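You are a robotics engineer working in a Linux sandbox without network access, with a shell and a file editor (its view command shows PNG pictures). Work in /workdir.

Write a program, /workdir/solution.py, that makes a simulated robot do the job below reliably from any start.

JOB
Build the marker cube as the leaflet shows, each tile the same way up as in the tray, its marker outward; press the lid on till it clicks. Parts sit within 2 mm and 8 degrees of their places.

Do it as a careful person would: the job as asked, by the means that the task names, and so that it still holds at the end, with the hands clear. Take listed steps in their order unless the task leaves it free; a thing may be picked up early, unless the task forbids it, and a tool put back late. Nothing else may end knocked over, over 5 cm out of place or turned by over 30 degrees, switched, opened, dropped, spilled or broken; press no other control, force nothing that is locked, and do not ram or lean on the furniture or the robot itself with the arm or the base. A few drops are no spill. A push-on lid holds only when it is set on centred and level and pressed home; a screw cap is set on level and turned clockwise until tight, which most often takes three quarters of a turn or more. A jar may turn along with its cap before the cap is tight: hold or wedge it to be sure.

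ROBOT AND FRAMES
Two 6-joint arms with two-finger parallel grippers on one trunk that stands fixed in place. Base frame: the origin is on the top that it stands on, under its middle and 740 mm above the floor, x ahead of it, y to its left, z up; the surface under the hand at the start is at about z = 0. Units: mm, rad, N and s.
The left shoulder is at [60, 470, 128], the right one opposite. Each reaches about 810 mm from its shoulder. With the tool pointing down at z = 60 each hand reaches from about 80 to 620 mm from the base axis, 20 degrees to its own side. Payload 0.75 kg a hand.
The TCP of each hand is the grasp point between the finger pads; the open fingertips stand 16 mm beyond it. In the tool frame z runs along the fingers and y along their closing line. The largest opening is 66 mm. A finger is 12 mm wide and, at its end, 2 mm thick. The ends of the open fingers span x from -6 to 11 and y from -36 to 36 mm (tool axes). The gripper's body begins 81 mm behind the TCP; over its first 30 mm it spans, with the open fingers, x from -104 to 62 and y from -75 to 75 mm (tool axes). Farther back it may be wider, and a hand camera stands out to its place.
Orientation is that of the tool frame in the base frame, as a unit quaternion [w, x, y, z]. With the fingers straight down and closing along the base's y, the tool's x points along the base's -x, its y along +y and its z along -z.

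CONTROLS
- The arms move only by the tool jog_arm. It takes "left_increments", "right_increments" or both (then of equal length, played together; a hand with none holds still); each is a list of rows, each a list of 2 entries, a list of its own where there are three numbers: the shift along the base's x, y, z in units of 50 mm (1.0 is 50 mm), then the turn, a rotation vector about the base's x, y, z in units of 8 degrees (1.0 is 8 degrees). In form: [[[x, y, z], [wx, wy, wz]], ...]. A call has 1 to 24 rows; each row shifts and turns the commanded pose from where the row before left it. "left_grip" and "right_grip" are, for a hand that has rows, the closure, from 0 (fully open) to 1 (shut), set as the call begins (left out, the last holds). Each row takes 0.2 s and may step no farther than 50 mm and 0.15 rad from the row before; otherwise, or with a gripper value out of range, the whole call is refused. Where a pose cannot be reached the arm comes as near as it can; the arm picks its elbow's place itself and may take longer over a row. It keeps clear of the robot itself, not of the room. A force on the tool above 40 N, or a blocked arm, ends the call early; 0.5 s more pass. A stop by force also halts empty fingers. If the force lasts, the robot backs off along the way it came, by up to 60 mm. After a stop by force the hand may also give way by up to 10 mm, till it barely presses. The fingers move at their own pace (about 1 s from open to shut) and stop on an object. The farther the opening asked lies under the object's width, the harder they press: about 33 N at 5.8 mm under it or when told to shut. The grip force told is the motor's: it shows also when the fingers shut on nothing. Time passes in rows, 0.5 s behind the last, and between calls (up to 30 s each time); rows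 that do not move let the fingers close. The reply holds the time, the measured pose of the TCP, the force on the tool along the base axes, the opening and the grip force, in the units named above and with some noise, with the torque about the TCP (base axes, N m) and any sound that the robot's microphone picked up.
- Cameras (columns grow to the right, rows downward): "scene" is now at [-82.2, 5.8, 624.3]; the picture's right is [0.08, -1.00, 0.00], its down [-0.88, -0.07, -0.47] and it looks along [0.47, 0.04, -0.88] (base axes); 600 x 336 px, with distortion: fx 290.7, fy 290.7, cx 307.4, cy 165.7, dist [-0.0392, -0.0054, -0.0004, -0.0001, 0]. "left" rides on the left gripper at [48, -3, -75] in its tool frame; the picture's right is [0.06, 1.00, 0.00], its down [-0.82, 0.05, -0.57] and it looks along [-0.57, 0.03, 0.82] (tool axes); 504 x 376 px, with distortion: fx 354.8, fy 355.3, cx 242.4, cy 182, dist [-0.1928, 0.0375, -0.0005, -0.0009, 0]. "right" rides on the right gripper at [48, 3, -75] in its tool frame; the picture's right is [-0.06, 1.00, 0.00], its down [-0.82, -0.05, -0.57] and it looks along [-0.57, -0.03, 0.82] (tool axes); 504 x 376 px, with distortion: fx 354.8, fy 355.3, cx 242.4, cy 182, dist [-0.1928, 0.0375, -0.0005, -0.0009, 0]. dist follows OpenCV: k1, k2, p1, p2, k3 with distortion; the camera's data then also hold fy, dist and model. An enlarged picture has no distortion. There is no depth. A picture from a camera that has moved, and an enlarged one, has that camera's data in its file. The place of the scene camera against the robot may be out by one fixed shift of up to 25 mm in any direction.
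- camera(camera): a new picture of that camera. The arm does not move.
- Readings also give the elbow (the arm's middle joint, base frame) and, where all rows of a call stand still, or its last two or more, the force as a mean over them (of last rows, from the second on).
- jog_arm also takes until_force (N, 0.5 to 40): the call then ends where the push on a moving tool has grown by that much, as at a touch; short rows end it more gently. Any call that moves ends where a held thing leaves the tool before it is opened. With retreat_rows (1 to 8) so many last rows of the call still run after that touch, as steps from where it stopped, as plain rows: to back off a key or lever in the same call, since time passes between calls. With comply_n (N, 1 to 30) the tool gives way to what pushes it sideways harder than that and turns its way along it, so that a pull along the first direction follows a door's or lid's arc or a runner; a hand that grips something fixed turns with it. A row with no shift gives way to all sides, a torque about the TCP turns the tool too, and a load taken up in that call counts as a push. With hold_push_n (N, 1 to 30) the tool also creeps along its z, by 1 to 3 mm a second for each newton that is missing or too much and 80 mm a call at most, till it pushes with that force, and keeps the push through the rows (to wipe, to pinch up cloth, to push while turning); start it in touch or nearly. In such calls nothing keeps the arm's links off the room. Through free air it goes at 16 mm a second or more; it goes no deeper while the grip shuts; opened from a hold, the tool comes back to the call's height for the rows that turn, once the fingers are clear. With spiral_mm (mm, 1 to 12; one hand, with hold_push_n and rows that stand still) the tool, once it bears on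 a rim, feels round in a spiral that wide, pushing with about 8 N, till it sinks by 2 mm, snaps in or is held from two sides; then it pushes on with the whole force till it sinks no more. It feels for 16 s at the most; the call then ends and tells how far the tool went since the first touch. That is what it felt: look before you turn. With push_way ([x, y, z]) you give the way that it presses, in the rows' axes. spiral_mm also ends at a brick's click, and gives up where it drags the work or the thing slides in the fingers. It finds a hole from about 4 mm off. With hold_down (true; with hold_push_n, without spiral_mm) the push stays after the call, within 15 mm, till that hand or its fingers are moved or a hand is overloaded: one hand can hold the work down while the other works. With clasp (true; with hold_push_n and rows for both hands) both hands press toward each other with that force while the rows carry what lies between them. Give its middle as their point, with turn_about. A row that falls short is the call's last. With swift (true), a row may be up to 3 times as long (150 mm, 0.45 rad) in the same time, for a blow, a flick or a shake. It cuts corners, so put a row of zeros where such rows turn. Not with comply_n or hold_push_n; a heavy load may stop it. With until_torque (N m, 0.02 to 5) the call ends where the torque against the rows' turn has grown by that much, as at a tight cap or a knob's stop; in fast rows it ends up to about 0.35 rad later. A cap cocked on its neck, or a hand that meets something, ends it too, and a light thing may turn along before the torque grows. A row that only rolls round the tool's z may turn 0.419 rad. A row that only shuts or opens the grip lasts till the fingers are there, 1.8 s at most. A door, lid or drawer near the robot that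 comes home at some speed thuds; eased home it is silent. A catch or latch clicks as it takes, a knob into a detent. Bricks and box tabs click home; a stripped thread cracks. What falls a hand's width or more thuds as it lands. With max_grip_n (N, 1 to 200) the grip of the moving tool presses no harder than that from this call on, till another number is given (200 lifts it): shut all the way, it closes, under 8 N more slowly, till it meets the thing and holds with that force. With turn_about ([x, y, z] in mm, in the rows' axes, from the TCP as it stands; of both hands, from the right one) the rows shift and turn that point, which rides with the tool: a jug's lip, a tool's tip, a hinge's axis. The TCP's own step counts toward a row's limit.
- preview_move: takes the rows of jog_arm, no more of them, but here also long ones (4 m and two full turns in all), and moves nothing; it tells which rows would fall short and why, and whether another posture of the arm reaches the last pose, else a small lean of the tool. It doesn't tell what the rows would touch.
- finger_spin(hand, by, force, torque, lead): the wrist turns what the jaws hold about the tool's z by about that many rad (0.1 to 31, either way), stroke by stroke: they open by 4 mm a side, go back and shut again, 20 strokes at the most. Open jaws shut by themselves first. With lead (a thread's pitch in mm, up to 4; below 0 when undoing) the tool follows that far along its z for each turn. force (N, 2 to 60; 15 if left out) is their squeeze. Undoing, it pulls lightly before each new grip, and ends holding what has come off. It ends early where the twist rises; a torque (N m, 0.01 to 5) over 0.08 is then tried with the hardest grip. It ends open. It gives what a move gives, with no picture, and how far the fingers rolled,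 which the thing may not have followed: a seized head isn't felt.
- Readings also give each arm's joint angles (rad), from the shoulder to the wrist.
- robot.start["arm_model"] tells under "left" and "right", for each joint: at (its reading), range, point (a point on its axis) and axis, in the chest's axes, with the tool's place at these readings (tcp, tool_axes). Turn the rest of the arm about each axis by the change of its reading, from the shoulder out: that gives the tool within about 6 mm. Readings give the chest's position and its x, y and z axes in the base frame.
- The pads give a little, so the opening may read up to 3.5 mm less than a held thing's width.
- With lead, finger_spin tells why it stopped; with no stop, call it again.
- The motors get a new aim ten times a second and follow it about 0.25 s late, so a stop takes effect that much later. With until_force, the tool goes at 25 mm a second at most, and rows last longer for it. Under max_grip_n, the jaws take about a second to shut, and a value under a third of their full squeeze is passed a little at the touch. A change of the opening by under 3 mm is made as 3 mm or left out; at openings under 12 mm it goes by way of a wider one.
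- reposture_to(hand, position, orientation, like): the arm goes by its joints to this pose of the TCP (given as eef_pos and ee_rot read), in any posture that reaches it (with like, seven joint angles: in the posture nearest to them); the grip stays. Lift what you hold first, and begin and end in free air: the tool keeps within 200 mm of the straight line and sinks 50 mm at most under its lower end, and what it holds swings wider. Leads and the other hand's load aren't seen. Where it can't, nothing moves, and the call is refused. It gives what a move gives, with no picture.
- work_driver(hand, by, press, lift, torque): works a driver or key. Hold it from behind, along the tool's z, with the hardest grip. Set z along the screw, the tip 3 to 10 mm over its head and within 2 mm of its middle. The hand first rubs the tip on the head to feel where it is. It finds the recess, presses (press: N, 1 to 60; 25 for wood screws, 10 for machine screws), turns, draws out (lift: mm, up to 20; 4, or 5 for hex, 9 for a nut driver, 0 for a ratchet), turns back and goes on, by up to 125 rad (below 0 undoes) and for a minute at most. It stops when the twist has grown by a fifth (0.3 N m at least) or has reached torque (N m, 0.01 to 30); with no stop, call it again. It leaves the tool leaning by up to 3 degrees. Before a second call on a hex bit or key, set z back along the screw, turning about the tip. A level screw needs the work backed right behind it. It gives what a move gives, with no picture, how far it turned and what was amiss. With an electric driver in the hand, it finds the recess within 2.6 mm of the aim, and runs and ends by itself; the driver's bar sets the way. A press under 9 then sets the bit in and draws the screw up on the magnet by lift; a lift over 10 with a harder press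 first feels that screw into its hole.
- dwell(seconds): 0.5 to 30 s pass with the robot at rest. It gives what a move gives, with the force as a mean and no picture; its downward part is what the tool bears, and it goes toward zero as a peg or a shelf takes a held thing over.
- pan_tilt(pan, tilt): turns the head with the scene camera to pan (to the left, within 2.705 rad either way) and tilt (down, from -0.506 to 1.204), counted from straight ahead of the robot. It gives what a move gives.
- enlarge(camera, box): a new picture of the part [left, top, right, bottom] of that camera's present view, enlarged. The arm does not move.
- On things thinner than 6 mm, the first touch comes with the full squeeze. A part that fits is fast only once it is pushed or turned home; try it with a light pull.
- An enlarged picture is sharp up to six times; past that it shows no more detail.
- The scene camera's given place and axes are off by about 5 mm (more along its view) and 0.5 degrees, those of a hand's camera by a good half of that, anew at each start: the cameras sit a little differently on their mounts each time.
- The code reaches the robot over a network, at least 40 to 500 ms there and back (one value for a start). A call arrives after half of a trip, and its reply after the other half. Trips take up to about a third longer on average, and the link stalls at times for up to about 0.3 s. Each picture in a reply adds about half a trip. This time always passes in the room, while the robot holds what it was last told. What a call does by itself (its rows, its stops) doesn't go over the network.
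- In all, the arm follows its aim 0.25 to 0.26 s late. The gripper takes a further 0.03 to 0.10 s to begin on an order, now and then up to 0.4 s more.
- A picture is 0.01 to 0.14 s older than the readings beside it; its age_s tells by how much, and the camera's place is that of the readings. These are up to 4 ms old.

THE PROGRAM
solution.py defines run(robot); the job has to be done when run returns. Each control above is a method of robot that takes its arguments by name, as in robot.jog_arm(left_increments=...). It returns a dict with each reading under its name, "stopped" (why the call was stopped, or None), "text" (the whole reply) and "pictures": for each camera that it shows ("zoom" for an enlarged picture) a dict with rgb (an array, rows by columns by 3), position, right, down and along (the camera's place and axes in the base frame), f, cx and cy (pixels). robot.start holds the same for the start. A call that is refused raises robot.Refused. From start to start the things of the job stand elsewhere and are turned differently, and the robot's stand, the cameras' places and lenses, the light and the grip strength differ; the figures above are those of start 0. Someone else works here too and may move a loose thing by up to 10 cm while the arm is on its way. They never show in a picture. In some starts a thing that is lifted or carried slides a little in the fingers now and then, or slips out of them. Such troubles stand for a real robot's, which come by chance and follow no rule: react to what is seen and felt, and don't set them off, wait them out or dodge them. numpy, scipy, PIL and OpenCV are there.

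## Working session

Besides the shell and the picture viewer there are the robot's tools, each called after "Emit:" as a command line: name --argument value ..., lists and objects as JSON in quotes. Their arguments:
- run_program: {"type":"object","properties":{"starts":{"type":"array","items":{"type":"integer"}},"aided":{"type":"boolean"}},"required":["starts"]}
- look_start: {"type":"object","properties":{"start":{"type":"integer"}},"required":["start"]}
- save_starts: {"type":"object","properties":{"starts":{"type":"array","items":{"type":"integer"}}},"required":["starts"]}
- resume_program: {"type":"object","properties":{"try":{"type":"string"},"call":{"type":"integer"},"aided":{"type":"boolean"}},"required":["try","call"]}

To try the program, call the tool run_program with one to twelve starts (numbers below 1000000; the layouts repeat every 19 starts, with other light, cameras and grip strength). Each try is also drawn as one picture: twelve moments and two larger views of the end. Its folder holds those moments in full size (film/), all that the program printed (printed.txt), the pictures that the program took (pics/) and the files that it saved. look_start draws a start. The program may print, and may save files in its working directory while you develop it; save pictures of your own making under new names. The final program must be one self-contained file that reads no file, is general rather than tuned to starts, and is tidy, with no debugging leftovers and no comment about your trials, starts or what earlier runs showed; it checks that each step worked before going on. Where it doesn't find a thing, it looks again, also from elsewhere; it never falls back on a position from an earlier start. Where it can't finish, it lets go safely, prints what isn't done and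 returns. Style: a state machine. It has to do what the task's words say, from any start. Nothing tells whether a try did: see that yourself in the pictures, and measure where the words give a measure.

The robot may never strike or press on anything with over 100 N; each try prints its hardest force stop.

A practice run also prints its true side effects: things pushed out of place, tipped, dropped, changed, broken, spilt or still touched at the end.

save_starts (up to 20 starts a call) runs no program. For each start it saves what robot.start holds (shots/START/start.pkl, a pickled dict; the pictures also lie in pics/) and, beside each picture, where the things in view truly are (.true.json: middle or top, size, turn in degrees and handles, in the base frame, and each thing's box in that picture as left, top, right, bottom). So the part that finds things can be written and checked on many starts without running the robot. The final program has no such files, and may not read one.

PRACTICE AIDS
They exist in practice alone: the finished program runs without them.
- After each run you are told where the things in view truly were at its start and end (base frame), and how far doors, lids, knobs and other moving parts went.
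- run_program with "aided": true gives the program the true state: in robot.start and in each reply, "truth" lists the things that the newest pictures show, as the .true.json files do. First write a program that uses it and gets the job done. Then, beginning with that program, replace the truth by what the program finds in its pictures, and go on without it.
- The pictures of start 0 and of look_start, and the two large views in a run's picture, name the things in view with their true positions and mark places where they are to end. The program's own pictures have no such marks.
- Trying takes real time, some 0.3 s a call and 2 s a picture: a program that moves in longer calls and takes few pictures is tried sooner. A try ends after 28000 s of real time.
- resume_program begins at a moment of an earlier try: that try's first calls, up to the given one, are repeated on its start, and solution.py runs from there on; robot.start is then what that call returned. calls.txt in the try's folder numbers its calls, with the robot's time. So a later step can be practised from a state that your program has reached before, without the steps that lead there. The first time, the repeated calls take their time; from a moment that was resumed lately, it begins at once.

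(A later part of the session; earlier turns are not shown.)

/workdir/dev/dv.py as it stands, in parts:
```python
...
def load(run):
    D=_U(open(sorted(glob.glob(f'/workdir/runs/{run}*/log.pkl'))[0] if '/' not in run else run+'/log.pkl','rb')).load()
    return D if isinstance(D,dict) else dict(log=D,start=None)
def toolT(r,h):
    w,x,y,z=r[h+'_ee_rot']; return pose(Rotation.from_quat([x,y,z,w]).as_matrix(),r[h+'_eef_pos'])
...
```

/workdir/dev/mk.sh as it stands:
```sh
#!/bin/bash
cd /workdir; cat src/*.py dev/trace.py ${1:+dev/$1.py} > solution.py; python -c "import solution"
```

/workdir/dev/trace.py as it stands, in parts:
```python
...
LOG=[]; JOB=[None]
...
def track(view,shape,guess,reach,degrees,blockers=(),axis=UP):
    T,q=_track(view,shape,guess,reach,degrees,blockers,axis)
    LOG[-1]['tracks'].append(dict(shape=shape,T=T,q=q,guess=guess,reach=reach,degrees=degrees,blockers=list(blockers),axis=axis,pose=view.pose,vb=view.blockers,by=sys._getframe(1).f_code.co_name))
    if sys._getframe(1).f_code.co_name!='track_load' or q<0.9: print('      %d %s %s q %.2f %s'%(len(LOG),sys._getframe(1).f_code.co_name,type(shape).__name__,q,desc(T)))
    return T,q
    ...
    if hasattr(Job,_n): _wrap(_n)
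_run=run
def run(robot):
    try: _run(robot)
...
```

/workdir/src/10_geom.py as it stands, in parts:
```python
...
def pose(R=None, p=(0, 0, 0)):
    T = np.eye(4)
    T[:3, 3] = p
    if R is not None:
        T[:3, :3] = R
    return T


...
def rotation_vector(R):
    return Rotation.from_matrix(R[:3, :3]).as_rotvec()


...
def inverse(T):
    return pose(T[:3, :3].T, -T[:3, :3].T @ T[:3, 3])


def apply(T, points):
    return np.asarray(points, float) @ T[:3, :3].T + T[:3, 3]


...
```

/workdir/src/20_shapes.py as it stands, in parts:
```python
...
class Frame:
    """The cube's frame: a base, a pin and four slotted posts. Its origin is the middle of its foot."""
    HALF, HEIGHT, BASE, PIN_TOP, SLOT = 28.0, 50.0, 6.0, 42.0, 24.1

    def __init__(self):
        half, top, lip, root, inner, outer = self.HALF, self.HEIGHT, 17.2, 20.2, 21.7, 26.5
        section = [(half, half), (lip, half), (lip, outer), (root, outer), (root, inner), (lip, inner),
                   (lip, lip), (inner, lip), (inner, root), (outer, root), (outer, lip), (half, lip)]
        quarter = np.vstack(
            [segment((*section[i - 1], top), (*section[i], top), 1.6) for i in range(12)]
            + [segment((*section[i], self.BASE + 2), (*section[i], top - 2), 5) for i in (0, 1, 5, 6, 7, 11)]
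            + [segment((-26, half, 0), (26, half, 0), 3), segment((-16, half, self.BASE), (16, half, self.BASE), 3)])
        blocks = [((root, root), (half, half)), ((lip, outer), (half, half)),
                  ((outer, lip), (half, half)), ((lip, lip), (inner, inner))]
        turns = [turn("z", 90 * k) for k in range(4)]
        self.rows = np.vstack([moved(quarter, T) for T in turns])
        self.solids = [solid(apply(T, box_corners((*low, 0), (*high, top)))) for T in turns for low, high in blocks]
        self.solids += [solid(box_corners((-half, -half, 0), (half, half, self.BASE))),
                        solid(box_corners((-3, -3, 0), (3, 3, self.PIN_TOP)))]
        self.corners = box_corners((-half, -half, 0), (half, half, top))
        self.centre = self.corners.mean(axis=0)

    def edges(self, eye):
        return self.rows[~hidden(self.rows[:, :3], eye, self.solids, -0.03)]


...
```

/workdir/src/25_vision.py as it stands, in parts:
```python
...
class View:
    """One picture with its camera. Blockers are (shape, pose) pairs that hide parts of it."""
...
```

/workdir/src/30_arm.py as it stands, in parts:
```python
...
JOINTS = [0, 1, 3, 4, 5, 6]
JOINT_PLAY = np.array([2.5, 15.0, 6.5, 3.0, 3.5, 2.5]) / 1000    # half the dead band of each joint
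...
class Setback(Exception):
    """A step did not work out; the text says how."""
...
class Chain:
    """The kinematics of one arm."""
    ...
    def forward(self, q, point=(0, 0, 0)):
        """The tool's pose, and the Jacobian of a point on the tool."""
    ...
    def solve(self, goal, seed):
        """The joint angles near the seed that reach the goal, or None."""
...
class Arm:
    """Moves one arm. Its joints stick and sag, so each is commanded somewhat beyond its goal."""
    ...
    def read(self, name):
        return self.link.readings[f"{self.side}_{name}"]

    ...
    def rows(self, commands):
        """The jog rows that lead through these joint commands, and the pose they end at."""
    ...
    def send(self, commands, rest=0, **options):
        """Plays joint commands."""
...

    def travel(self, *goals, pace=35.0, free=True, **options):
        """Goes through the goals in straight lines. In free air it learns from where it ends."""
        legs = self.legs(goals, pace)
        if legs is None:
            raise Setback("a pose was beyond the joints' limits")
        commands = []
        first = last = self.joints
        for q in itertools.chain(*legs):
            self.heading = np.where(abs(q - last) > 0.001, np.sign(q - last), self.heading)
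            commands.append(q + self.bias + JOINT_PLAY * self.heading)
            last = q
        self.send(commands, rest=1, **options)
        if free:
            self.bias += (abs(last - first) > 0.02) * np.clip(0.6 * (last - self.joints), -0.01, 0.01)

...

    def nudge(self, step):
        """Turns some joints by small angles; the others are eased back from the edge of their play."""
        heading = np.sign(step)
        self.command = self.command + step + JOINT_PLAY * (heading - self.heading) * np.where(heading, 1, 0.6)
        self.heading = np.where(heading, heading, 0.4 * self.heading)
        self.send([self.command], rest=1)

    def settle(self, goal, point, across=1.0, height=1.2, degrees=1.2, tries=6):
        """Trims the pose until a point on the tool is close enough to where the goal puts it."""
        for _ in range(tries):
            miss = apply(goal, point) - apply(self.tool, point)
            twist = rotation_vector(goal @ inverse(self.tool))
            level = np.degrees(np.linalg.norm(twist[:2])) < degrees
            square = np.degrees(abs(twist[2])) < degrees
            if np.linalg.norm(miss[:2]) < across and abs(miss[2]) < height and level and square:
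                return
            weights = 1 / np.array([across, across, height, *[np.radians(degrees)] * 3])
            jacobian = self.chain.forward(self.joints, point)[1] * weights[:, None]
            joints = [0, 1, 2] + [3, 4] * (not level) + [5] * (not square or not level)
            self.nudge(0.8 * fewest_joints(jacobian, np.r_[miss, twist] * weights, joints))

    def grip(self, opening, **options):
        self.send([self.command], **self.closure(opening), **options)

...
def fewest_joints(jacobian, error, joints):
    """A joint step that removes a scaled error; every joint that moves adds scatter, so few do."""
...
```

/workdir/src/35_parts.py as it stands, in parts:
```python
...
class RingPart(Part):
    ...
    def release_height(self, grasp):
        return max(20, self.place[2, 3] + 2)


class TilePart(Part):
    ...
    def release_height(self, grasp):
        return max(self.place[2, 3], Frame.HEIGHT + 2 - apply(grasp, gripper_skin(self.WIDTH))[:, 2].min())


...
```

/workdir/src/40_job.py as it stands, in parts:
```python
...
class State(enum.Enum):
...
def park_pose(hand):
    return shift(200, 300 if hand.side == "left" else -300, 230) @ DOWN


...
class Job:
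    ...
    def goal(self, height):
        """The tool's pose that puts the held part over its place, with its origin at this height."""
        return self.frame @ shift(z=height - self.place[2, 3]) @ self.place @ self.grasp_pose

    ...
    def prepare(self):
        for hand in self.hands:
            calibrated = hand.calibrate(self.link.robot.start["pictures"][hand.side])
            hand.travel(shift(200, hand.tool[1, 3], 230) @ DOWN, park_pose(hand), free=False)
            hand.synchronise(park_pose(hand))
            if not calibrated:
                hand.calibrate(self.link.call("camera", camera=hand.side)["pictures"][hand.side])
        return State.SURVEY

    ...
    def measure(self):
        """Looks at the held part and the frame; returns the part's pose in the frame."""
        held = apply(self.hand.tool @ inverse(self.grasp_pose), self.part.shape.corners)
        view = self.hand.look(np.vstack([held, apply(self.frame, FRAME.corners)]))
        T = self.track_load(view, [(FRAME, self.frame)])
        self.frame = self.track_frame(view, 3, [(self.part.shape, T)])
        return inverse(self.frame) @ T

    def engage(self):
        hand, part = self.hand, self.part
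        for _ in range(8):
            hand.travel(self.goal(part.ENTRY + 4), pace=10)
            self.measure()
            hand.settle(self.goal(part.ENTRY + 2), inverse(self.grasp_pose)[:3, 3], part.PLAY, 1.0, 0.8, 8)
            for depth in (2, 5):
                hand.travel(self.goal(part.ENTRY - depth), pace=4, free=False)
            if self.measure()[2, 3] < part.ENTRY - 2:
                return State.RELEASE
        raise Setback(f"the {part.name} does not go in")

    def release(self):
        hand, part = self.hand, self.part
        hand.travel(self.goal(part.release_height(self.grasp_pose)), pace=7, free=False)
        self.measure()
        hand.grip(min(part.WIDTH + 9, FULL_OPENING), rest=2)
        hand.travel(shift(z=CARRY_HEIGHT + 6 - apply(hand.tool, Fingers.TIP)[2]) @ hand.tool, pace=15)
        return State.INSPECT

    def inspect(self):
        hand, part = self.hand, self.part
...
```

```bash
cd /workdir; grep "in frame" runs/013_start6/printed.txt | cut -c1-150; cd dev; python - <<'E'
from dv import *
D=load('013'); 
ch=Chain(D['start']['arm_model']['left'],np.array(D['start']['chest position']))
lastq=None
for i,e in enumerate(D['log'][20:58],21):
    if e['name']=='jog_arm':
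        r=e['reply']; T=toolT(r,'left'); q=ch.solve(T,np.array(r['left_joint angles'])[JOINTS]); rows=np.array(e['args']['left_increments'])
        print(i,len(rows),'cmd',rows[:,0].sum(0)*50,rows[:,1].sum(0)*8,'pos',T[:3,3],'dq',None if lastq is None else (q-lastq)*1000,'F',r['left_wrist_force']); lastq=q
E
```

```text
   24 in frame [-0.22 -0.48 40.81] yaw 0.1 tilt [-0.1  0.6] z 46.81 F [0.5, -4.4, 4.6] tip [ 0.04 -0.18  2.79]
   28 in frame [ 0.07 -0.92 34.11] yaw 0.0 tilt [-0.4 -0.2] z 40.11 F [0.0, -0.5, 7.2] tip [-0.03 -0.17  2.86]
   30 in frame [ 1.56  0.18 39.75] yaw -0.0 tilt [ 0.5 -0.3] z 45.75 F [-1.7, 6.1, -8.4] tip [ 0.01 -0.15  2.81]
   37 in frame [ 1.16 -2.61 35.32] yaw -0.1 tilt [-0.7 -0.3] z 41.32 F [-1.4, 3.1, 6.3] tip [ 0.01 -0.14  2.85]
   39 in frame [-2.25 -0.03 38.15] yaw -0.0 tilt [0.3 0.3] z 44.15 F [0.1, 0.3, -7.6] tip [ 0.05 -0.15  2.78]
   45 in frame [ 0.56 -1.14 34.43] yaw -0.1 tilt [-0.8 -0.3] z 40.43 F [2.2, -6.3, 9.7] tip [-0.01 -0.17  2.86]
   47 in frame [-0.03 -0.11 38.67] yaw -0.1 tilt [ 0.1 -0. ] z 44.67 F [-4.9, 17.5, -3.2] tip [ 0.03 -0.15  2.8 ]
   50 in frame [ 0.34 -2.53 35.33] yaw -0.1 tilt [-0.4 -0.4] z 41.33 F [2.2, -4.0, 9.8] tip [ 0.02 -0.15  2.82]
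   52 in frame [-0.59 -0.2  37.37] yaw -0.1 tilt [ 0.5 -0.2] z 43.37 F [-1.6, 2.5, -8.2] tip [-0.02 -0.17  2.84]
   56 in frame [-1.02 -3.23 35.49] yaw -0.1 tilt [-0.8  0.1] z 41.49 F [1.4, -5.0, 8.9] tip [ 0.03 -0.13  2.78]
   58 in frame [ 0.75 -2.64 42.62] yaw 0.3 tilt [ 0.1 -0.2] z 48.62 F [-0.8, 5.1, -6.0] tip [ 0.04 -0.17  2.78]
   64 in frame [ 0.9  -4.07 35.44] yaw 0.1 tilt [-1.1 -0.2] z 41.44 F [4.0, -17.9, 2.4] tip [ 0.01 -0.14  2.83]
   66 in frame [ 0.24 -1.53 39.02] yaw -0.2 tilt [ 0.2 -0.3] z 45.02 F [-1.1, 4.5, -9.4] tip [-0.   -0.15  2.83]
   71 in frame [ 0.33 -3.25 35.35] yaw -0.0 tilt [-0.6 -0.2] z 41.35 F [3.6, -12.6, 14.0] tip [ 0.02 -0.16  2.75]
   73 in frame [ 0.08 -2.4  41.64] yaw -0.0 tilt [0.1 0.1] z 47.64 F [-2.3, 6.4, -8.4] tip [ 0.05 -0.16  2.68]
   78 in frame [ 2.19 -5.45 35.49] yaw 0.1 tilt [-1.2 -0.3] z 41.49 F [1.9, -9.4, 6.9] tip [ 0.02 -0.16  2.73]
21 11 cmd [ 73.31 -25.26  31.72] [2.29 2.14 7.37] pos [183.8  -0.6  78.8] dq None F [-3.2, 8.7, 2.1]
23 3 cmd [  0.35  -2.93 -12.02] [-0.4  -0.03 -1.43] pos [184.8  -5.5  70.3] dq [ -1.14  18.74  -2.     5.82 -26.89 -22.46] F [0.5, -4.4, 4.6]
25 2 cmd [-0.27 -0.5  -1.17] [ 0.19 -0.04 -0.04] pos [185.   -5.3  68.1] dq [ 1.27  2.42  3.31 -4.47 -5.    2.18] F [0.6, 1.0, 3.9]
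26 3 cmd [-0.93 -0.14 -4.55] [-0.18 -0.67 -0.01] pos [184.2  -6.2  64.4] dq [  5.23   4.69   4.53  -7.89 -11.75   6.88] F [2.7, -5.4, 4.2]
27 3 cmd [ 2.44  0.6  -3.01] [-0.01 -0.02  0.03] pos [184.9  -6.1  63.5] dq [-1.43  1.33  0.87  0.06 -2.1  -1.59] F [0.0, -0.5, 7.2]
29 2 cmd [ 1.07 -3.94 27.65] [-1.59 -0.44 -0.13] pos [186.5  -5.1  69. ] dq [ -1.69  -0.08 -19.32  -5.84  30.53  -0.33] F [-1.7, 6.1, -8.4]
31 2 cmd [ -4.55   0.98 -17.31] [ 1.87  0.65 -0.31] pos [184.3  -6.1  69.5] dq [ 3.87 -0.15 -1.38  2.55  0.09 -2.81] F [-1.4, 3.5, 1.9]
32 2 cmd [ 2.8   1.2  -2.21] [0.23 0.11 0.42] pos [185.5  -5.3  65.2] dq [-2.76  8.61  0.24 -0.08 -0.6   2.96] F [-5.8, 15.6, -1.1]
33 2 cmd [-1.69 -0.39 14.37] [-2.17 -0.33  0.08] pos [184.5  -6.   64.4] dq [ -1.23  -4.61  11.1    9.6  -16.29  -4.86] F [6.6, -21.2, -0.4]
34 2 cmd [1.43 1.42 2.29] [-0.05 -0.12  0.14] pos [185.2  -5.9  66.8] dq [-1.84 -4.87  0.04  1.04  1.12 -1.93] F [5.4, -20.8, -1.7]
35 2 cmd [-0.41 -2.34 -6.98] [ 0.09 -0.33 -0.11] pos [186.   -7.   65.6] dq [  0.39  -2.     7.53  -3.01 -16.81   0.49] F [5.4, -16.6, 1.3]
36 3 cmd [ -0.38   1.51 -17.84] [1.65 0.47 0.03] pos [186.2  -7.5  64.7] dq [ 2.25  1.74 -0.08 -6.06 -3.38  1.96] F [-1.4, 3.1, 6.3]
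38 2 cmd [-0.47 -4.08 27.92] [-2.17 -0.2  -0.09] pos [183.5  -5.3  67.2] dq [ 2.53 -0.58 -7.67  3.3  25.56  4.66] F [0.1, 0.3, -7.6]
40 2 cmd [ 4.03  0.59 -4.05] [ 0.33 -0.02  0.32] pos [185.9  -5.1  68.1] dq [-5.01 -0.77 -1.81  0.5   0.78  0.96] F [-1.2, 6.6, -6.8]
41 2 cmd [ -3.5    1.06 -12.02] [ 1.38  0.36 -0.41] pos [186.1  -6.7  68.2] dq [ 0.7   1.04 -2.13 -0.33 -5.28  0.65] F [1.5, -2.7, 2.5]
42 2 cmd [-1.05  2.02 11.54] [-1.   -0.31 -0.07] pos [185.2  -5.3  67.1] dq [ 1.15 -2.86  8.7  -0.43 -3.78 -5.05] F [5.6, -18.8, -1.4]
43 2 cmd [  1.03  -0.02 -20.25] [1.32 0.08 0.2 ] pos [185.9  -6.7  64.9] dq [  0.18   1.67   4.81  -1.59 -15.26  -0.07] F [1.8, -5.8, 4.5]
44 3 cmd [ 0.06 -0.02 -3.01] [ 0.   -0.01  0.03] pos [185.6  -6.5  63.8] dq [ 0.47  0.27  3.4   0.08 -3.68  0.2 ] F [2.2, -6.3, 9.7]
46 2 cmd [-0.03 -2.66 12.67] [ 0.04  0.09 -0.17] pos [185.2  -5.6  67.8] dq [  0.71   0.57 -15.08  -1.74  26.51   2.6 ] F [-4.9, 17.5, -3.2]
48 3 cmd [-0.15  1.83 -8.41] [ 0.22 -0.03  0.14] pos [185.6  -8.6  66.5] dq [  1.47   4.34  -2.91  -1.18 -12.22   1.38] F [1.8, -5.0, 5.4]
49 5 cmd [ 0.06 -0.03 -3.01] [ 0.   -0.01  0.03] pos [185.4  -8.3  64.7] dq [ 0.42  2.07  2.69 -0.47 -2.85  0.32] F [2.2, -4.0, 9.8]
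51 2 cmd [ 1.88 -3.04 27.66] [-2.11 -0.18 -0.06] pos [184.6  -6.1  65.9] dq [-0.82 -0.29 -3.61  2.58 17.11 -0.91] F [-1.6, 2.5, -8.2]
53 2 cmd [-0.54  0.44  0.07] [-0.01 -0.1  -0.02] pos [184.9  -6.9  67.6] dq [ 0.25 -1.89 -2.72 -0.98  0.2   0.69] F [0.2, -0.9, -7.6]
54 3 cmd [ 0.28  1.5  -9.74] [0.03 0.25 0.14] pos [184.7  -8.4  65.6] dq [  0.02  -1.02   8.93   3.58 -19.44  -1.97] F [4.8, -17.1, 0.8]
55 3 cmd [ -0.37   1.46 -17.88] [1.65 0.48 0.03] pos [184.3  -9.1  64.6] dq [-0.8   1.18  1.74  5.3  -5.53 -4.74] F [1.4, -5.0, 8.9]
57 2 cmd [ 2.02 -3.11 27.33] [-1.57 -0.95  0.04] pos [186.2  -8.5  71.9] dq [ -0.46  -1.19 -23.89 -10.08  34.69  12.59] F [-0.8, 5.1, -6.0]
```

```bash
cd /workdir; python - <<'E'
s=open('src/30_arm.py').read()
a=s.index("    def settle("); b=s.index("    def grip(")
s=s[:a]+'''    def settle(self, goal, point, across=1.0, gap=0.0, degrees=1.5, tries=6):
        """Trims the pose until a stroke of the shoulder alone, by about the gap, takes a point to its goal."""
        tolerance = np.array([across, across, max(1.2, gap - 1.5), *np.radians([degrees, degrees, degrees / 2])])
        for _ in range(tries):
            tool, jacobian = self.chain.forward(self.joints, point)
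            shear = np.eye(6)
            shear[:2, 2] = -jacobian[:2, 1] / jacobian[2, 1]
            miss = shear @ np.r_[apply(goal, point) - apply(tool, point), rotation_vector(goal @ inverse(tool))]
            miss = (miss + gap * np.eye(6)[2]) / tolerance
            level, square = np.linalg.norm(miss[3:5]) < 1, abs(miss[5]) < 1
            if np.linalg.norm(miss[:2]) < 1 and abs(miss[2]) < 1 and level and square:
                return
            joints = [0, 1, 2] + [3, 4] * (not level) + [5] * (not square or not level)
            self.nudge(0.8 * fewest_joints(shear @ jacobian / tolerance[:, None], miss, joints))

    def stroke(self, goal, point):
        """Lowers a point to its goal's height by the shoulder alone, which adds no scatter sideways."""
        tool, jacobian = self.chain.forward(self.joints, point)
        self.nudge(np.eye(6)[1] * (apply(goal, point) - apply(tool, point))[2] / jacobian[2, 1], rows=3)

'''+s[b:]
s=s.replace('''    def nudge(self, step):''','''    def nudge(self, step, rows=1):''').replace('''        self.command = self.command + step + JOINT_PLAY * (heading - self.heading) * np.where(heading, 1, 0.6)
        self.heading = np.where(heading, heading, 0.4 * self.heading)
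        self.send([self.command], rest=1)
''','''        start = self.command + JOINT_PLAY * (heading - self.heading) * np.where(heading, 1, 0.6)
        self.heading = np.where(heading, heading, 0.4 * self.heading)
        self.send(np.linspace(start + step / rows, start + step, rows), rest=1)
''')
s=s.replace('''    def travel(self, *goals, pace=35.0, free=True, **options):
        """Goes through the goals in straight lines. In free air it learns from where it ends."""''','''    def travel(self, *goals, pace=35.0, onward=False, **options):
        """Goes through the goals in straight lines, and learns from where it ends.

        Onward, it keeps the trim that the joints have now.
        """''').replace('''        first = last = self.joints
''','''        first = last = self.joints
        bias = self.command - first - JOINT_PLAY * self.heading if onward else self.bias
''').replace("commands.append(q + self.bias + JOINT_PLAY","commands.append(q + bias + JOINT_PLAY").replace("        if free:\n","        if not onward:\n")
open('src/30_arm.py','w').write(s)
s=open('src/40_job.py').read()
s=s.replace('''park_pose(hand), free=False)''','''park_pose(hand), onward=True)''')
a=s.index("    def engage("); b=s.index("        hand.grip(min(part.WIDTH + 9")
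s=s[:a]+'''    def engage(self):
        hand, part = self.hand, self.part
        for _ in range(8):
            hand.travel(self.goal(part.ENTRY + 5), pace=10)
            self.measure()
            foot = inverse(self.grasp_pose)[:3, 3]
            hand.settle(self.goal(part.ENTRY), foot, part.PLAY, gap=4, tries=12)
            hand.stroke(self.goal(part.ENTRY - 6), foot)
            height = self.measure()[2, 3]
            if part.ENTRY - 2.5 < height < part.ENTRY - 0.3:
                hand.stroke(self.goal(part.ENTRY - 6), foot)
                height = self.measure()[2, 3]
            if height < part.ENTRY - 2.5:
                return State.RELEASE
        raise Setback(f"the {part.name} does not go in")

    def release(self):
        hand, part = self.hand, self.part
        hand.travel(self.goal(part.release_height(self.grasp_pose)), pace=7, onward=True)
        self.measure()
'''+s[b:]
open('src/40_job.py','w').write(s)
s=open('src/35_parts.py').read()
s=s.replace("return max(20, self.place[2, 3] + 2)","return max(26, self.place[2, 3] + 2)")
open('src/35_parts.py','w').write(s)
s=open('src/20_shapes.py').read()
s=s.replace("28.0, 50.0, 6.0, 42.0, 24.1","28.0, 50.0, 6.0, 41.5, 24.2")
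open('src/20_shapes.py','w').write(s)
s=open('dev/trace.py').read()
s=s.replace("if sys._getframe(1).f_code.co_name!='track_load' or q<0.9:","if sys._getframe(1).f_code.co_name not in('track_load','track_frame') or q<0.75:")
s=s.replace("_run=run\n","""_settle=Arm.settle
def _s(self,goal,point,*a,**k):
    n=len(LOG); _settle(self,goal,point,*a,**k); print('   settle',len(LOG)-n,'left',apply(self.tool,point)-apply(goal,point))
Arm.settle=_s
_run=run
""")
open('dev/trace.py','w').write(s)
E
dev/mk.sh
```

```text
(no output)
```

Emit:
run_program --starts '[6]'

```text
start 6: the program ran to its end; ended at 227 s after 170 calls; force stops 0; side effects: mc green is still touched; picture: runs/014_start6/film.png
truly, at the start (base frame, mm): cube frame middle [182.0, -6.0, 25.0], turned -86.0 degrees; brass ballast middle [110.0, 25.0, 7.0], turned 11.0 degrees; rubber damper middle [93.0, 232.0, 9.0], turned -90.0 degrees; motion sensor middle [185.0, 232.0, 9.0], turned -90.0 degrees; red marker tile middle [188.0, -151.0, 26.0], turned -87.0 degrees; green marker tile middle [102.0, -239.0, 26.0], turned -87.0 degrees; yellow marker tile middle [192.0, -235.0, 26.0], turned -87.0 degrees; orange marker tile middle [98.0, -155.0, 26.0], turned -87.0 degrees; cube lid middle [164.0, 152.0, 11.0], turned -56.0 degrees; marker cube leaflet middle [399.0, 50.0, 133.0], turned -97.0 degrees; cube core tray middle [145.0, 190.0, 6.0], turned -90.0 degrees; marker tile tray middle [145.0, -195.0, 7.0], turned -87.0 degrees
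truly, at the end (base frame, mm): cube frame middle [183.0, -4.0, 25.0], turned -86.0 degrees; brass ballast middle [183.0, -3.0, 13.0], turned 10.0 degrees; rubber damper middle [183.0, -3.0, 25.0], turned -140.0 degrees; motion sensor middle [183.0, -3.0, 34.0], turned -133.0 degrees; red marker tile middle [159.0, -5.0, 28.0], turned -87.0 degrees; green marker tile middle [186.0, -25.0, 72.0], turned 4.0 degrees; yellow marker tile middle [192.0, -235.0, 26.0], turned -87.0 degrees; orange marker tile middle [98.0, -155.0, 26.0], turned -87.0 degrees; cube lid middle [164.0, 152.0, 11.0], turned -56.0 degrees; marker tile tray middle [145.0, -195.0, 7.0], turned -87.0 degrees; marker cube leaflet middle [399.0, 50.0, 133.0], turned -97.0 degrees; cube core tray middle [145.0, 190.0, 6.0], turned -90.0 degrees
 -88.4 tilt [-0.1 -0.5]
      114 approach Plate q 0.99 [ 105.62 -243.75    6.17] yaw -88.3 tilt [ 0.1 -0.7]
114 GRASP green tile t=161
   settle 1 left [-0.19  0.3   0.26]
118 CARRY green tile t=168
      120 best_frame Frame q 0.83 [193.61 -10.49   3.21] yaw -87.2 tilt [ 0.1 -0.9]
120 ENGAGE green tile t=173
   122 in frame [ 0.05  0.83 45.62] yaw 0.5 tilt [-0.4  0.1] z 51.62 F [5.0, 15.8, 0.8] tip [ 0.18 -0.08 34.33]
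   settle 2 left [0.42 0.   2.13]
   126 in frame [ 0.2   0.7  43.93] yaw 0.2 tilt [-0.6  0. ] z 49.93 F [-3.1, -11.1, 5.5] tip [ 0.18 -0.08 34.32]
   128 in frame [-0.18  1.4  44.72] yaw 0.2 tilt [-0.5  0.2] z 50.72 F [-0.1, -2.5, -6.7] tip [ 0.18 -0.08 34.31]
   settle 2 left [0.27 0.56 3.57]
   132 in frame [ 1.25  1.64 44.78] yaw -0.1 tilt [-0.6  0.1] z 50.78 F [-3.0, -9.9, 3.6] tip [ 0.19 -0.05 34.27]
   134 in frame [-0.17  1.57 44.77] yaw 0.0 tilt [-0.3  0.2] z 50.77 F [5.7, 15.9, 1.5] tip [ 0.18 -0.07 34.32]
   settle 2 left [-0.22  0.84  3.84]
   138 in frame [-0.47  0.86 44.18] yaw 0.0 tilt [-0.6  0.3] z 50.18 F [-2.2, -7.2, 5.9] tip [ 0.16 -0.07 34.32]
   140 in frame [-0.11  0.65 44.22] yaw 0.0 tilt [-0.6  0.1] z 50.22 F [1.5, 1.7, -4.9] tip [ 0.16 -0.07 34.3 ]
   settle 2 left [-0.21  0.58  4.5 ]
   144 in frame [-0.4   1.68 44.69] yaw 0.2 tilt [-0.5  0.2] z 50.69 F [-4.7, -13.4, 4.3] tip [ 0.16 -0.07 34.33]
   146 in frame [-0.03  1.55 44.76] yaw -0.0 tilt [-0.4  0.2] z 50.76 F [4.6, 13.4, -0.9] tip [ 0.16 -0.07 34.33]
   settle 1 left [0.12 0.79 2.81]
   149 in frame [ 0.95  1.8  44.74] yaw -0.0 tilt [-0.4  0.2] z 50.74 F [-1.6, -5.9, 9.2] tip [ 0.18 -0.05 34.3 ]
   151 in frame [ 0.26  0.83 44.6 ] yaw -0.0 tilt [-0.5  0.2] z 50.60 F [4.8, 15.4, -1.3] tip [ 0.15 -0.06 34.29]
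   settle 1 left [0.02 0.09 3.04]
   154 in frame [ 0.31  2.57 44.77] yaw -0.1 tilt [-0.4  0.1] z 50.77 F [-2.3, -9.6, 4.2] tip [ 0.17 -0.06 34.31]
   156 in frame [ 0.13  2.14 44.74] yaw 0.4 tilt [-0.3  0.1] z 50.74 F [4.1, 15.4, -0.3] tip [ 0.17 -0.06 34.32]
   settle 6 left [0.39 0.87 4.07]
   164 in frame [ 0.31  1.97 44.69] yaw 0.1 tilt [-0.4  0.1] z 50.69 F [-4.2, -13.0, 5.1] tip [ 0.16 -0.05 34.29]
   166 in frame [ 0.29  1.89 44.8 ] yaw 0.1 tilt [-0.4  0.1] z 50.80 F [3.2, 10.5, -2.1] tip [ 0.17 -0.06 34.32]
   settle 2 left [0.62 0.51 4.38]
   170 in frame [ 1.59  2.   44.73] yaw 0.1 tilt [-0.6 -0. ] z 50.73 F [-2.9, -10.6, 2.2] tip [ 0.17 -0.04 34.26]
engage: the green tile does not go in
170 RECOVER green tile t=226
170 FINISH green tile t=226
```

```bash
cd /workdir; head -95 runs/014_start6/printed.txt | cut -c1-150; cat > dev/jq.py <<'E'
"""jq.py run side lo hi : joint moves"""
from dv import *
D=load(sys.argv[1]); h=sys.argv[2]; lo,hi=int(sys.argv[3]),int(sys.argv[4])
ch=Chain(D['start']['arm_model'][h],np.array(D['start']['chest position']))
lastq=None
np.set_printoptions(precision=1)
for i,e in enumerate(D['log'][lo-1:hi],lo):
    if e['name']=='jog_arm' and h+'_increments' in e['args']:
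        r=e['reply']; T=toolT(r,h); q=ch.solve(T,np.array(r[h+'_joint angles'])[JOINTS]); rows=np.array(e['args'][h+'_increments'])
        print(i,len(rows),'pos',T[:3,3],'dq',None if lastq is None else (q-lastq)*1000,'cmd-q',(e['cmd']-q)*1000 if 'cmd' in e else '','F',r[h+'_wrist_force']); lastq=q
E
cd dev; python jq.py 014 right 118 150
```

```text
0 PREPARE brass ballast t=0
4 SURVEY brass ballast t=9
      7 best_frame Frame q 0.29 [ 87.52 387.89   9.6 ] yaw -124.4 tilt [2.1 1.9]
      7 best_frame Frame q 0.79 [177.39 -11.27   0.39] yaw -85.9 tilt [ 0. -0.]
      7 best_frame Frame q 0.30 [ 27.3  376.03  18.18] yaw -65.4 tilt [-0.3 -0.2]
      8 recognise Ring q 0.91 [105.73  20.03  -3.97] yaw 4.0 tilt [-0.5  0.7]
   plan left source [103.78  19.83   2.  ] yaw 4.0 tilt [-0.5  0.7] tool yaw 4 tip [0.  0.  2.5] place yaw 4
9 SIGHT_FRAME brass ballast t=10
      11 best_frame Frame q 0.85 [175.66  -6.44   3.34] yaw -87.1 tilt [-1.4  3.4]
12 APPROACH brass ballast t=17
      14 recognise Ring q 0.90 [121.05  29.13   3.  ] yaw 4.0 tilt [-0.2 -1.4]
      16 approach Ring q 0.88 [120.06  29.85   3.69] yaw 4.0 tilt [-0.2 -1.4]
16 GRASP brass ballast t=22
   settle 2 left [0.03 0.66 0.17]
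21 CARRY brass ballast t=31
      23 best_frame Frame q 0.87 [192.95  -0.25   3.51] yaw -87.2 tilt [-0.2 -0.3]
23 ENGAGE brass ballast t=34
   25 in frame [-0.35 -1.95 41.09] yaw 0.5 tilt [-0.6  0.3] z 47.09 F [0.7, -4.2, 6.6] tip [ 0.36 -0.18  2.59]
   settle 1 left [ 0.76 -0.59  4.93]
   28 in frame [ 0.11  0.38 28.04] yaw 0.2 tilt [1.8 0.5] z 34.04 F [-4.3, 10.8, -0.4] tip [ 0.38 -0.17  2.58]
28 RELEASE brass ballast t=39
   30 in frame [ 0.42 -0.23 17.61] yaw -0.0 tilt [-0.4 -1.2] z 23.61 F [6.1, -19.5, -0.1] tip [ 0.34 -0.15  2.61]
32 INSPECT brass ballast t=46
      33 inspect Ring q 0.98 [194.79   1.36   8.66] yaw 2.7 tilt [-0.6 -1.5]
INSPECT brass ballast 0.9833333333333333 [ 0.86 -0.02 -0.94] yaw 0.0 tilt [-0.6 -1.5]
33 SURVEY rubber damper t=46
      35 best_frame Frame q 0.44 [ 82.25 386.08  16.52] yaw -134.9 tilt [7.4 8.6]
      35 best_frame Frame q 0.76 [177.9  -10.22   0.67] yaw -86.1 tilt [0.1 0.1]
      35 best_frame Frame q 0.26 [ 26.62 377.24  14.07] yaw -65.1 tilt [-0.4  0.2]
      36 recognise Ring q 0.97 [ 88.32 229.21   0.39] yaw 4.0 tilt [ 1.9 -0.9]
   plan left source [ 87.84 228.6    2.  ] yaw 4.0 tilt [ 1.9 -0.9] tool yaw 34 tip [0.  0.  2.5] place yaw 4
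37 APPROACH rubber damper t=50
      39 recognise Ring q 0.93 [101.36 235.95   3.73] yaw 3.9 tilt [ 3.2 -3. ]
      41 approach Ring q 0.95 [ 99.16 235.59   5.75] yaw 4.0 tilt [ 1.  -1.5]
41 GRASP rubber damper t=57
   settle 0 left [ 0.63 -0.73  1.02]
44 CARRY rubber damper t=63
      46 best_frame Frame q 0.90 [193.23   0.65   3.53] yaw -87.4 tilt [-0.1 -0.2]
46 ENGAGE rubber damper t=67
   48 in frame [ 0.57 -0.71 24.78] yaw 0.5 tilt [-0.2 -0.9] z 44.78 F [-1.3, 0.9, 3.7] tip [-0.56 -0.55  5.46]
   settle 0 left [ 0.25 -0.56  3.27]
      50 track_load Ring q 0.71 [194.12   0.66  40.96] yaw -27.4 tilt [ 0.4 -2.8]
      50 track_load Ring q 0.74 [194.14   0.66  40.92] yaw -27.3 tilt [ 0.4 -2.9]
   50 in frame [ 0.95  0.25 17.38] yaw 0.1 tilt [ 1.5 -2.1] z 37.38 F [1.1, -4.2, 6.9] tip [-0.99 -0.83  6.58]
50 RELEASE rubber damper t=71
   52 in frame [-0.38 -0.32 10.6 ] yaw 0.1 tilt [-2.1  3.3] z 30.60 F [2.3, -6.1, 11.0] tip [0.43 0.09 2.99]
54 INSPECT rubber damper t=79
      55 inspect Ring q 0.91 [193.13   0.69  24.63] yaw -27.3 tilt [ 0.3 -1.3]
INSPECT rubber damper 0.9066666666666666 [-0.15 -0.12  1.23] yaw -0.0 tilt [ 0.9 -0.8]
55 SURVEY motion sensor t=79
      57 best_frame Frame q 0.31 [ 90.64 386.86   9.8 ] yaw -131.0 tilt [2.1 1.1]
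      57 best_frame Frame q 0.79 [177.66 -10.54   0.59] yaw -86.1 tilt [0.1 0.1]
      57 best_frame Frame q 0.30 [ 29.37 382.26   7.7 ] yaw -65.3 tilt [ 0.9 -0.6]
      58 recognise Ring q 0.93 [180.21 228.56   2.32] yaw 4.0 tilt [ 1.4 -1.6]
   plan left source [180.35 228.68   2.  ] yaw 4.0 tilt [ 1.4 -1.6] tool yaw 49 tip [0.  0.  2.5] place yaw 4
59 APPROACH motion sensor t=83
      61 recognise Ring q 0.89 [192.13 238.26   3.94] yaw -0.1 tilt [ 2.5 -3. ]
      63 approach Ring q 0.90 [190.6  237.44   5.1 ] yaw -0.0 tilt [ 1.  -1.1]
63 GRASP motion sensor t=90
   settle 2 left [-0.22  0.47 -0.25]
68 CARRY motion sensor t=98
      70 best_frame Frame q 0.85 [193.15   0.3    3.57] yaw -87.4 tilt [-0.1 -0.3]
70 ENGAGE motion sensor t=102
   72 in frame [ 1.26 -1.52 17.66] yaw -0.1 tilt [-0.6 -0. ] z 46.66 F [0.2, -4.0, 4.7] tip [0.35 0.19 1.24]
   settle 1 left [ 0.77 -1.04  4.34]
   75 in frame [-0.31  0.18  6.21] yaw -0.1 tilt [0.3 1.1] z 35.21 F [-1.1, 1.5, 3.2] tip [0.4  0.2  1.16]
75 RELEASE motion sensor t=107
   77 in frame [-0.32 -0.15  0.47] yaw -0.2 tilt [-0.3 -0.1] z 29.47 F [6.5, -20.1, 0.8] tip [0.44 0.36 0.95]
79 INSPECT motion sensor t=113
      80 inspect Ring q 0.94 [193.24   1.03  33.58] yaw -42.4 tilt [-0.1 -0.8]
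INSPECT motion sensor 0.935064935064935 [-0.38 -0.11  0.94] yaw -0.0 tilt [ 0.5 -0.5]
80 SURVEY red tile t=113
      82 best_frame Frame q 0.35 [ 83.81 377.05  16.69] yaw -126.9 tilt [-0.7  0.9]
      82 best_frame Frame q 0.77 [177.73 -10.3    0.69] yaw -86.1 tilt [ 0.1 -0.1]
      82 best_frame Frame q 0.28 [ 28.26 381.27   7.36] yaw -65.2 tilt [-0.5 -0.3]
      83 recognise Plate q 0.99 [ 182.44 -156.65    4.65] yaw 92.8 tilt [-0.   0.3]
      83 recognise Plate q 0.98 [ 182.48 -156.57    4.9 ] yaw -87.4 tilt [-0.   0.2]
      83 recognise Plate q 0.99 [ 182.32 -156.58    4.75] yaw 92.8 tilt [0.  0.4]
      83 recognise Plate q 0.97 [ 182.46 -156.56    4.94] yaw -87.4 tilt [-0.   0.1]
      83 recognise Plate q 1.00 [ 185.37 -158.28    1.9 ] yaw 92.1 tilt [-1.2 -1.8]
   plan right source [ 182.9  -156.81    4.  ] yaw -87.4 tilt [-0.   0.2] tool yaw 3 tip [ 0.  0. 35.] place yaw 4
84 SIGHT_FRAME red tile t=117
      86 best_frame Frame q 0.91 [168.55  -0.43   4.28] yaw -87.2 tilt [2.4 4.4]
87 APPROACH red tile t=123
      89 recognise Plate q 0.91 [ 194.01 -158.64    5.94] yaw -88.4 tilt [-0.1 -0.2]
      91 approach Plate q 0.99 [ 193.61 -158.16    6.77] yaw -88.2 tilt [-0.  -0.6]
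91 GRASP red tile t=129
   settle 0 left [0.57 0.68 0.79]
94 CARRY red tile t=135
      96 best_frame Frame q 0.82 [193.01 -12.88   3.28] yaw -87.3 tilt [-0.1 -0.4]
96 ENGAGE red tile t=138
   98 in frame [ 0.82  1.17 48.17] yaw 0.3 tilt [ 0.  -0.3] z 54.17 F [0.9, 2.7, 5.1] tip [ 0.14  0.83 35.04]
   settle 1 left [0.18 0.61 3.37]
   101 in frame [ 0.22 -0.33 39.29] yaw 0.3 tilt [-0.2 -1.1] z 45.29 F [-1.6, -6.4, 1.9] tip [ 0.14  0.83 35.09]
101 RELEASE red tile t=143
118 3 pos [  94.5 -235.4   70. ] dq None cmd-q  F [1.5, 0.9, -9.7]
119 20 pos [175.9 -24.8 117.4] dq [  -89.8   631.5  -979.5     2.8   355.9 -1713. ] cmd-q  F [-4.1, -15.1, -3.3]
121 2 pos [177.  -23.2 106.1] dq [  5.5   0.8  37.2 -15.2 -60.8  33. ] cmd-q  F [5.0, 15.8, 0.8]
123 2 pos [177.3 -21.4 108.2] dq [ 0.2 -0.6 -6.1  0.7 -0.6  3. ] cmd-q  F [0.4, 2.4, -1.7]
124 2 pos [177.3 -22.4 106.6] dq [ 0.5  0.6  4.4 -2.7 -1.4  1.1] cmd-q  F [1.5, 3.8, -0.4]
125 4 pos [177.2 -23.  104.1] dq [-0.6  4.4  1.6  1.1  0.3 -1.1] cmd-q  F [-3.1, -11.1, 5.5]
127 2 pos [177.2 -22.3 105. ] dq [ 0.1 -0.4 -2.5  0.9  0.1 -0.1] cmd-q  F [-0.1, -2.5, -6.7]
129 2 pos [175.2 -20.4 107. ] dq [ 4.2  0.1 -6.8  2.5  2.9  3.8] cmd-q  F [0.2, -0.3, -7.3]
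130 2 pos [177.4 -21.6 108.1] dq [-5.7 -4.7  3.7  1.  -1.5 -0.3] cmd-q  F [4.1, 17.0, 0.9]
131 4 pos [178.  -21.8 104.8] dq [-0.7  6.4  1.1 -1.7 -2.1 -0.5] cmd-q  F [-3.0, -9.9, 3.6]
133 2 pos [176.9 -22.  105.2] dq [ 1.8 -3.7  4.6  0.9 -3.6 -1.4] cmd-q  F [5.7, 15.9, 1.5]
135 2 pos [176.9 -19.8 107.8] dq [ 1.  -0.  -8.7  0.7  1.5  1.1] cmd-q  F [-0.6, -2.9, -8.0]
136 2 pos [176.9 -21.3 108.4] dq [-0.9 -5.3  6.3  0.1 -0.9 -1. ] cmd-q  F [3.9, 14.2, -1.4]
137 4 pos [176.5 -22.5 104.5] dq [ 0.4  6.9  2.2 -0.7  2.5  0.4] cmd-q  F [-2.2, -7.2, 5.9]
139 2 pos [177.  -22.7 104.6] dq [-0.4  0.3 -0.9 -1.9  1.4  3. ] cmd-q  F [1.5, 1.7, -4.9]
141 2 pos [176.7 -20.1 107.5] dq [ 2.3 -0.4 -9.2 -0.2  0.7 -3. ] cmd-q  F [1.0, -0.1, -6.3]
142 2 pos [176.7 -21.4 108.8] dq [-1.2 -7.1  6.7  1.  -2.3 -1.5] cmd-q  F [4.6, 18.4, 0.6]
143 4 pos [176.6 -21.6 105. ] dq [ 0.   8.5 -0.5  0.2  1.  -0.3] cmd-q  F [-4.7, -13.4, 4.3]
145 2 pos [177.3 -21.3 105.3] dq [-2.   0.6 -1.9  1.8  0.3  3.2] cmd-q  F [4.6, 13.4, -0.9]
147 2 pos [177.7 -21.1 107.3] dq [-1.1 -5.4  1.9  1.  -3.4 -4.2] cmd-q  F [4.3, 13.7, -0.4]
148 4 pos [177.9 -21.4 104.6] dq [ 0.1  5.2  0.9 -1.8 -0.8  0.4] cmd-q  F [-1.6, -5.9, 9.2]
150 2 pos [177.4 -22.  105. ] dq [ 0.7 -2.7  2.9 -0.1 -0.3  2.2] cmd-q  F [4.8, 15.4, -1.3]
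```

```bash
cd /workdir/dev; python - <<'E'
from dv import *
D=load('014'); S=D['start']
mount={h:inverse(toolT(S,h))@View(S['pictures'][h]).pose for h in('left','right')}
print({k:v for k,v in S['pictures']['right'].items() if k!='rgb'})
for i,e in enumerate(D['log'],1):
    if e['name'] in('camera','enlarge') and e['args']['camera']!='scene' and (i>84 or i<35):
        h=e['args']['camera']; p=list(e['reply']['pictures'].values())[0]
        E=inverse(toolT(e['last'],h))@View(p).pose@inverse(mount[h])
        print(i,h,e['name'],E[:3,3],np.degrees(rotation_vector(E)),[t['T'][:3,3] for t in e['tracks']][-2:])
print({k:v for k,v in p.items() if k!='rgb'})
E
```

```text
{'position': array([ 322.1, -190.8,  296.6]), 'right': array([ 0.06,  1.  , -0.01]), 'down': array([ 0.82, -0.04,  0.57]), 'along': array([ 0.56, -0.04, -0.82]), 'f': 354.8, 'cx': 242.4, 'cy': 182.0, 'fy': 355.3, 'dist': array([-0.19,  0.04, -0.  , -0.  ,  0.  ]), 'model': 'radial', 'age_s': 0.042}
11 left camera [ 0.03 -0.31 -0.  ] [ 0.05 -0.02  0.04] [array([175.66,  -6.44,   3.34])]
12 left enlarge [ 0.02 -0.45 -0.11] [ 0.08 -0.02  0.04] [array([175.71,  -6.29,   3.36])]
14 left camera [ 0.42 -0.2   0.08] [-0.02  0.02  0.12] [array([121.05,  29.13,   3.  ])]
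16 left enlarge [-0.08 -0.01 -0.29] [0.06 0.02 0.04] [array([120.06,  29.85,   3.69])]
23 left camera [-0.05 -0.15  0.01] [ 0.07  0.05 -0.04] [array([192.29,   3.64,  59.09]), array([192.95,  -0.25,   3.51])]
25 left enlarge [-0.11 -0.14  0.02] [-0.06  0.03  0.04] [array([192.48,  -2.  ,  50.82]), array([193.08,  -0.07,   3.73])]
28 left enlarge [-0.15 -0.12 -0.19] [-0.07 -0.05  0.05] [array([192.93,   1.08,  38.31]), array([193.08,   0.21,   4.27])]
30 left enlarge [ 0.04 -0.38 -0.35] [-0.03 -0.02  0.08] [array([194.16,   0.47,  28.14]), array([193.48,   0.65,   4.54])]
33 left enlarge [-0.31 -0.03 -0.46] [ 0.02 -0.07  0.01] [array([193.93,   1.33,   3.59]), array([194.79,   1.36,   8.66])]
86 right camera [ 0.15  0.38 -0.28] [ 0.11 -0.09 -0.07] [array([168.55,  -0.43,   4.28])]
87 right enlarge [ 0.15  0.5  -0.38] [ 0.1  -0.09 -0.08] [array([168.55,  -0.37,   4.2 ])]
89 right camera [ 0.29  0.38 -0.01] [ 0.09 -0.04 -0.03] [array([ 194.01, -158.64,    5.94])]
91 right enlarge [0.06 0.14 0.07] [ 0.   -0.13 -0.12] [array([ 193.61, -158.16,    6.77])]
96 right camera [-0.18  0.64 -0.02] [ 0.06 -0.1  -0.08] [array([166.93, -11.51,  71.98]), array([193.01, -12.88,   3.28])]
98 right enlarge [0.35 0.2  0.25] [ 0.02 -0.09 -0.05] [array([169.23, -14.36,  57.28]), array([192.61, -12.31,   3.29])]
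101 right enlarge [0.13 0.37 0.09] [ 0.09 -0.01 -0.15] [array([167.61, -13.86,  48.6 ]), array([192.51, -12.38,   3.54])]
103 right enlarge [-0.01  0.44  0.06] [ 0.09 -0.06 -0.17] [array([167.5 , -13.43,  19.01]), array([192.27, -12.15,   3.48])]
106 right enlarge [-0.24  0.15  0.16] [ 0.11 -0.16 -0.14] [array([192.74, -11.7 ,   3.71]), array([168.43, -13.2 ,  10.33])]
112 right camera [0.04 0.08 0.37] [ 0.12 -0.11 -0.03] [array([ 106.32, -244.17,    5.84])]
114 right enlarge [ 0.26 -0.02  0.26] [ 0.16 -0.16 -0.05] [array([ 105.62, -243.75,    6.17])]
120 right camera [-1.87 -0.29 -0.19] [-0.01  0.03  0.02] [array([191.97, -36.29,  66.14]), array([193.61, -10.49,   3.21])]
122 right enlarge [-1.82 -0.12  0.01] [-0.04  0.02 -0.21] [array([193.57, -33.55,  55.01]), array([193.14, -10.04,   3.46])]
126 right enlarge [-2.1   0.01 -0.02] [-0.05  0.03 -0.16] [array([193.62, -33.25,  53.08]), array([192.89,  -9.63,   3.21])]
128 right enlarge [-1.9   0.22 -0.14] [-0.17  0.04 -0.08] [array([193.32, -32.66,  54.07]), array([193.12,  -9.7 ,   3.43])]
132 right enlarge [-1.53 -0.37 -0.02] [-0.02  0.08 -0.04] [array([194.76, -32.55,  53.77]), array([193.18,  -9.85,   3.07])]
134 right enlarge [-1.85 -0.16 -0.04] [-0.07  0.08 -0.06] [array([193.38, -32.25,  54.11]), array([193.19,  -9.46,   3.41])]
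138 right enlarge [-1.56 -0.11  0.33] [-0.07  0.04 -0.01] [array([192.92, -33.22,  53.05]), array([193.02,  -9.69,   2.96])]
140 right enlarge [-1.95  0.04  0.18] [ 0.01 -0.01 -0.14] [array([193.42, -33.08,  53.36]), array([193.18,  -9.37,   3.22])]
144 right enlarge [-1.62 -0.19  0.22] [-0.06 -0.   -0.01] [array([193.19, -32.16,  53.67]), array([193.26,  -9.43,   3.07])]
146 right enlarge [-1.3  -0.3   0.14] [-0.07  0.02 -0.15] [array([193.92, -32.17,  54.01]), array([193.62,  -9.37,   3.32])]
149 right enlarge [-1.63 -0.24 -0.11] [-0.04  0.01  0.  ] [array([194.49, -31.88,  53.6 ]), array([193.26,  -9.32,   2.94])]
151 right enlarge [-1.61 -0.33  0.06] [-0.08  0.09 -0.05] [array([194.07, -32.56,  53.85]), array([193.45,  -9.05,   3.33])]
154 right enlarge [-1.75 -0.21  0.18] [-0.07  0.07 -0.07] [array([193.84, -30.69,  53.81]), array([193.32,  -8.9 ,   3.1 ])]
156 right enlarge [-1.53 -0.24  0.27] [-0.08  0.08 -0.15] [array([193.88, -31.24,  54.  ]), array([193.43,  -9.06,   3.32])]
164 right enlarge [-1.5  -0.26 -0.  ] [-0.18  0.03 -0.18] [array([193.92, -31.49,  53.85]), array([193.33,  -9.09,   3.24])]
166 right enlarge [-1.5  -0.17  0.  ] [-0.18  0.03 -0.16] [array([194.01, -31.39,  54.21]), array([193.42,  -8.94,   3.47])]
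170 right enlarge [-1.71 -0.2   0.04] [-0.14  0.01 -0.  ] [array([195.29, -31.07,  53.86]), array([193.42,  -8.76,   3.2 ])]
{'position': array([180.4, -70.7, 177.5]), 'right': array([-1.  ,  0.02,  0.05]), 'down': array([0.05, 0.79, 0.61]), 'along': array([-0.03,  0.61, -0.79]), 'f': 598.5, 'cx': 239.3, 'cy': 317.1, 'age_s': 0.039}
```

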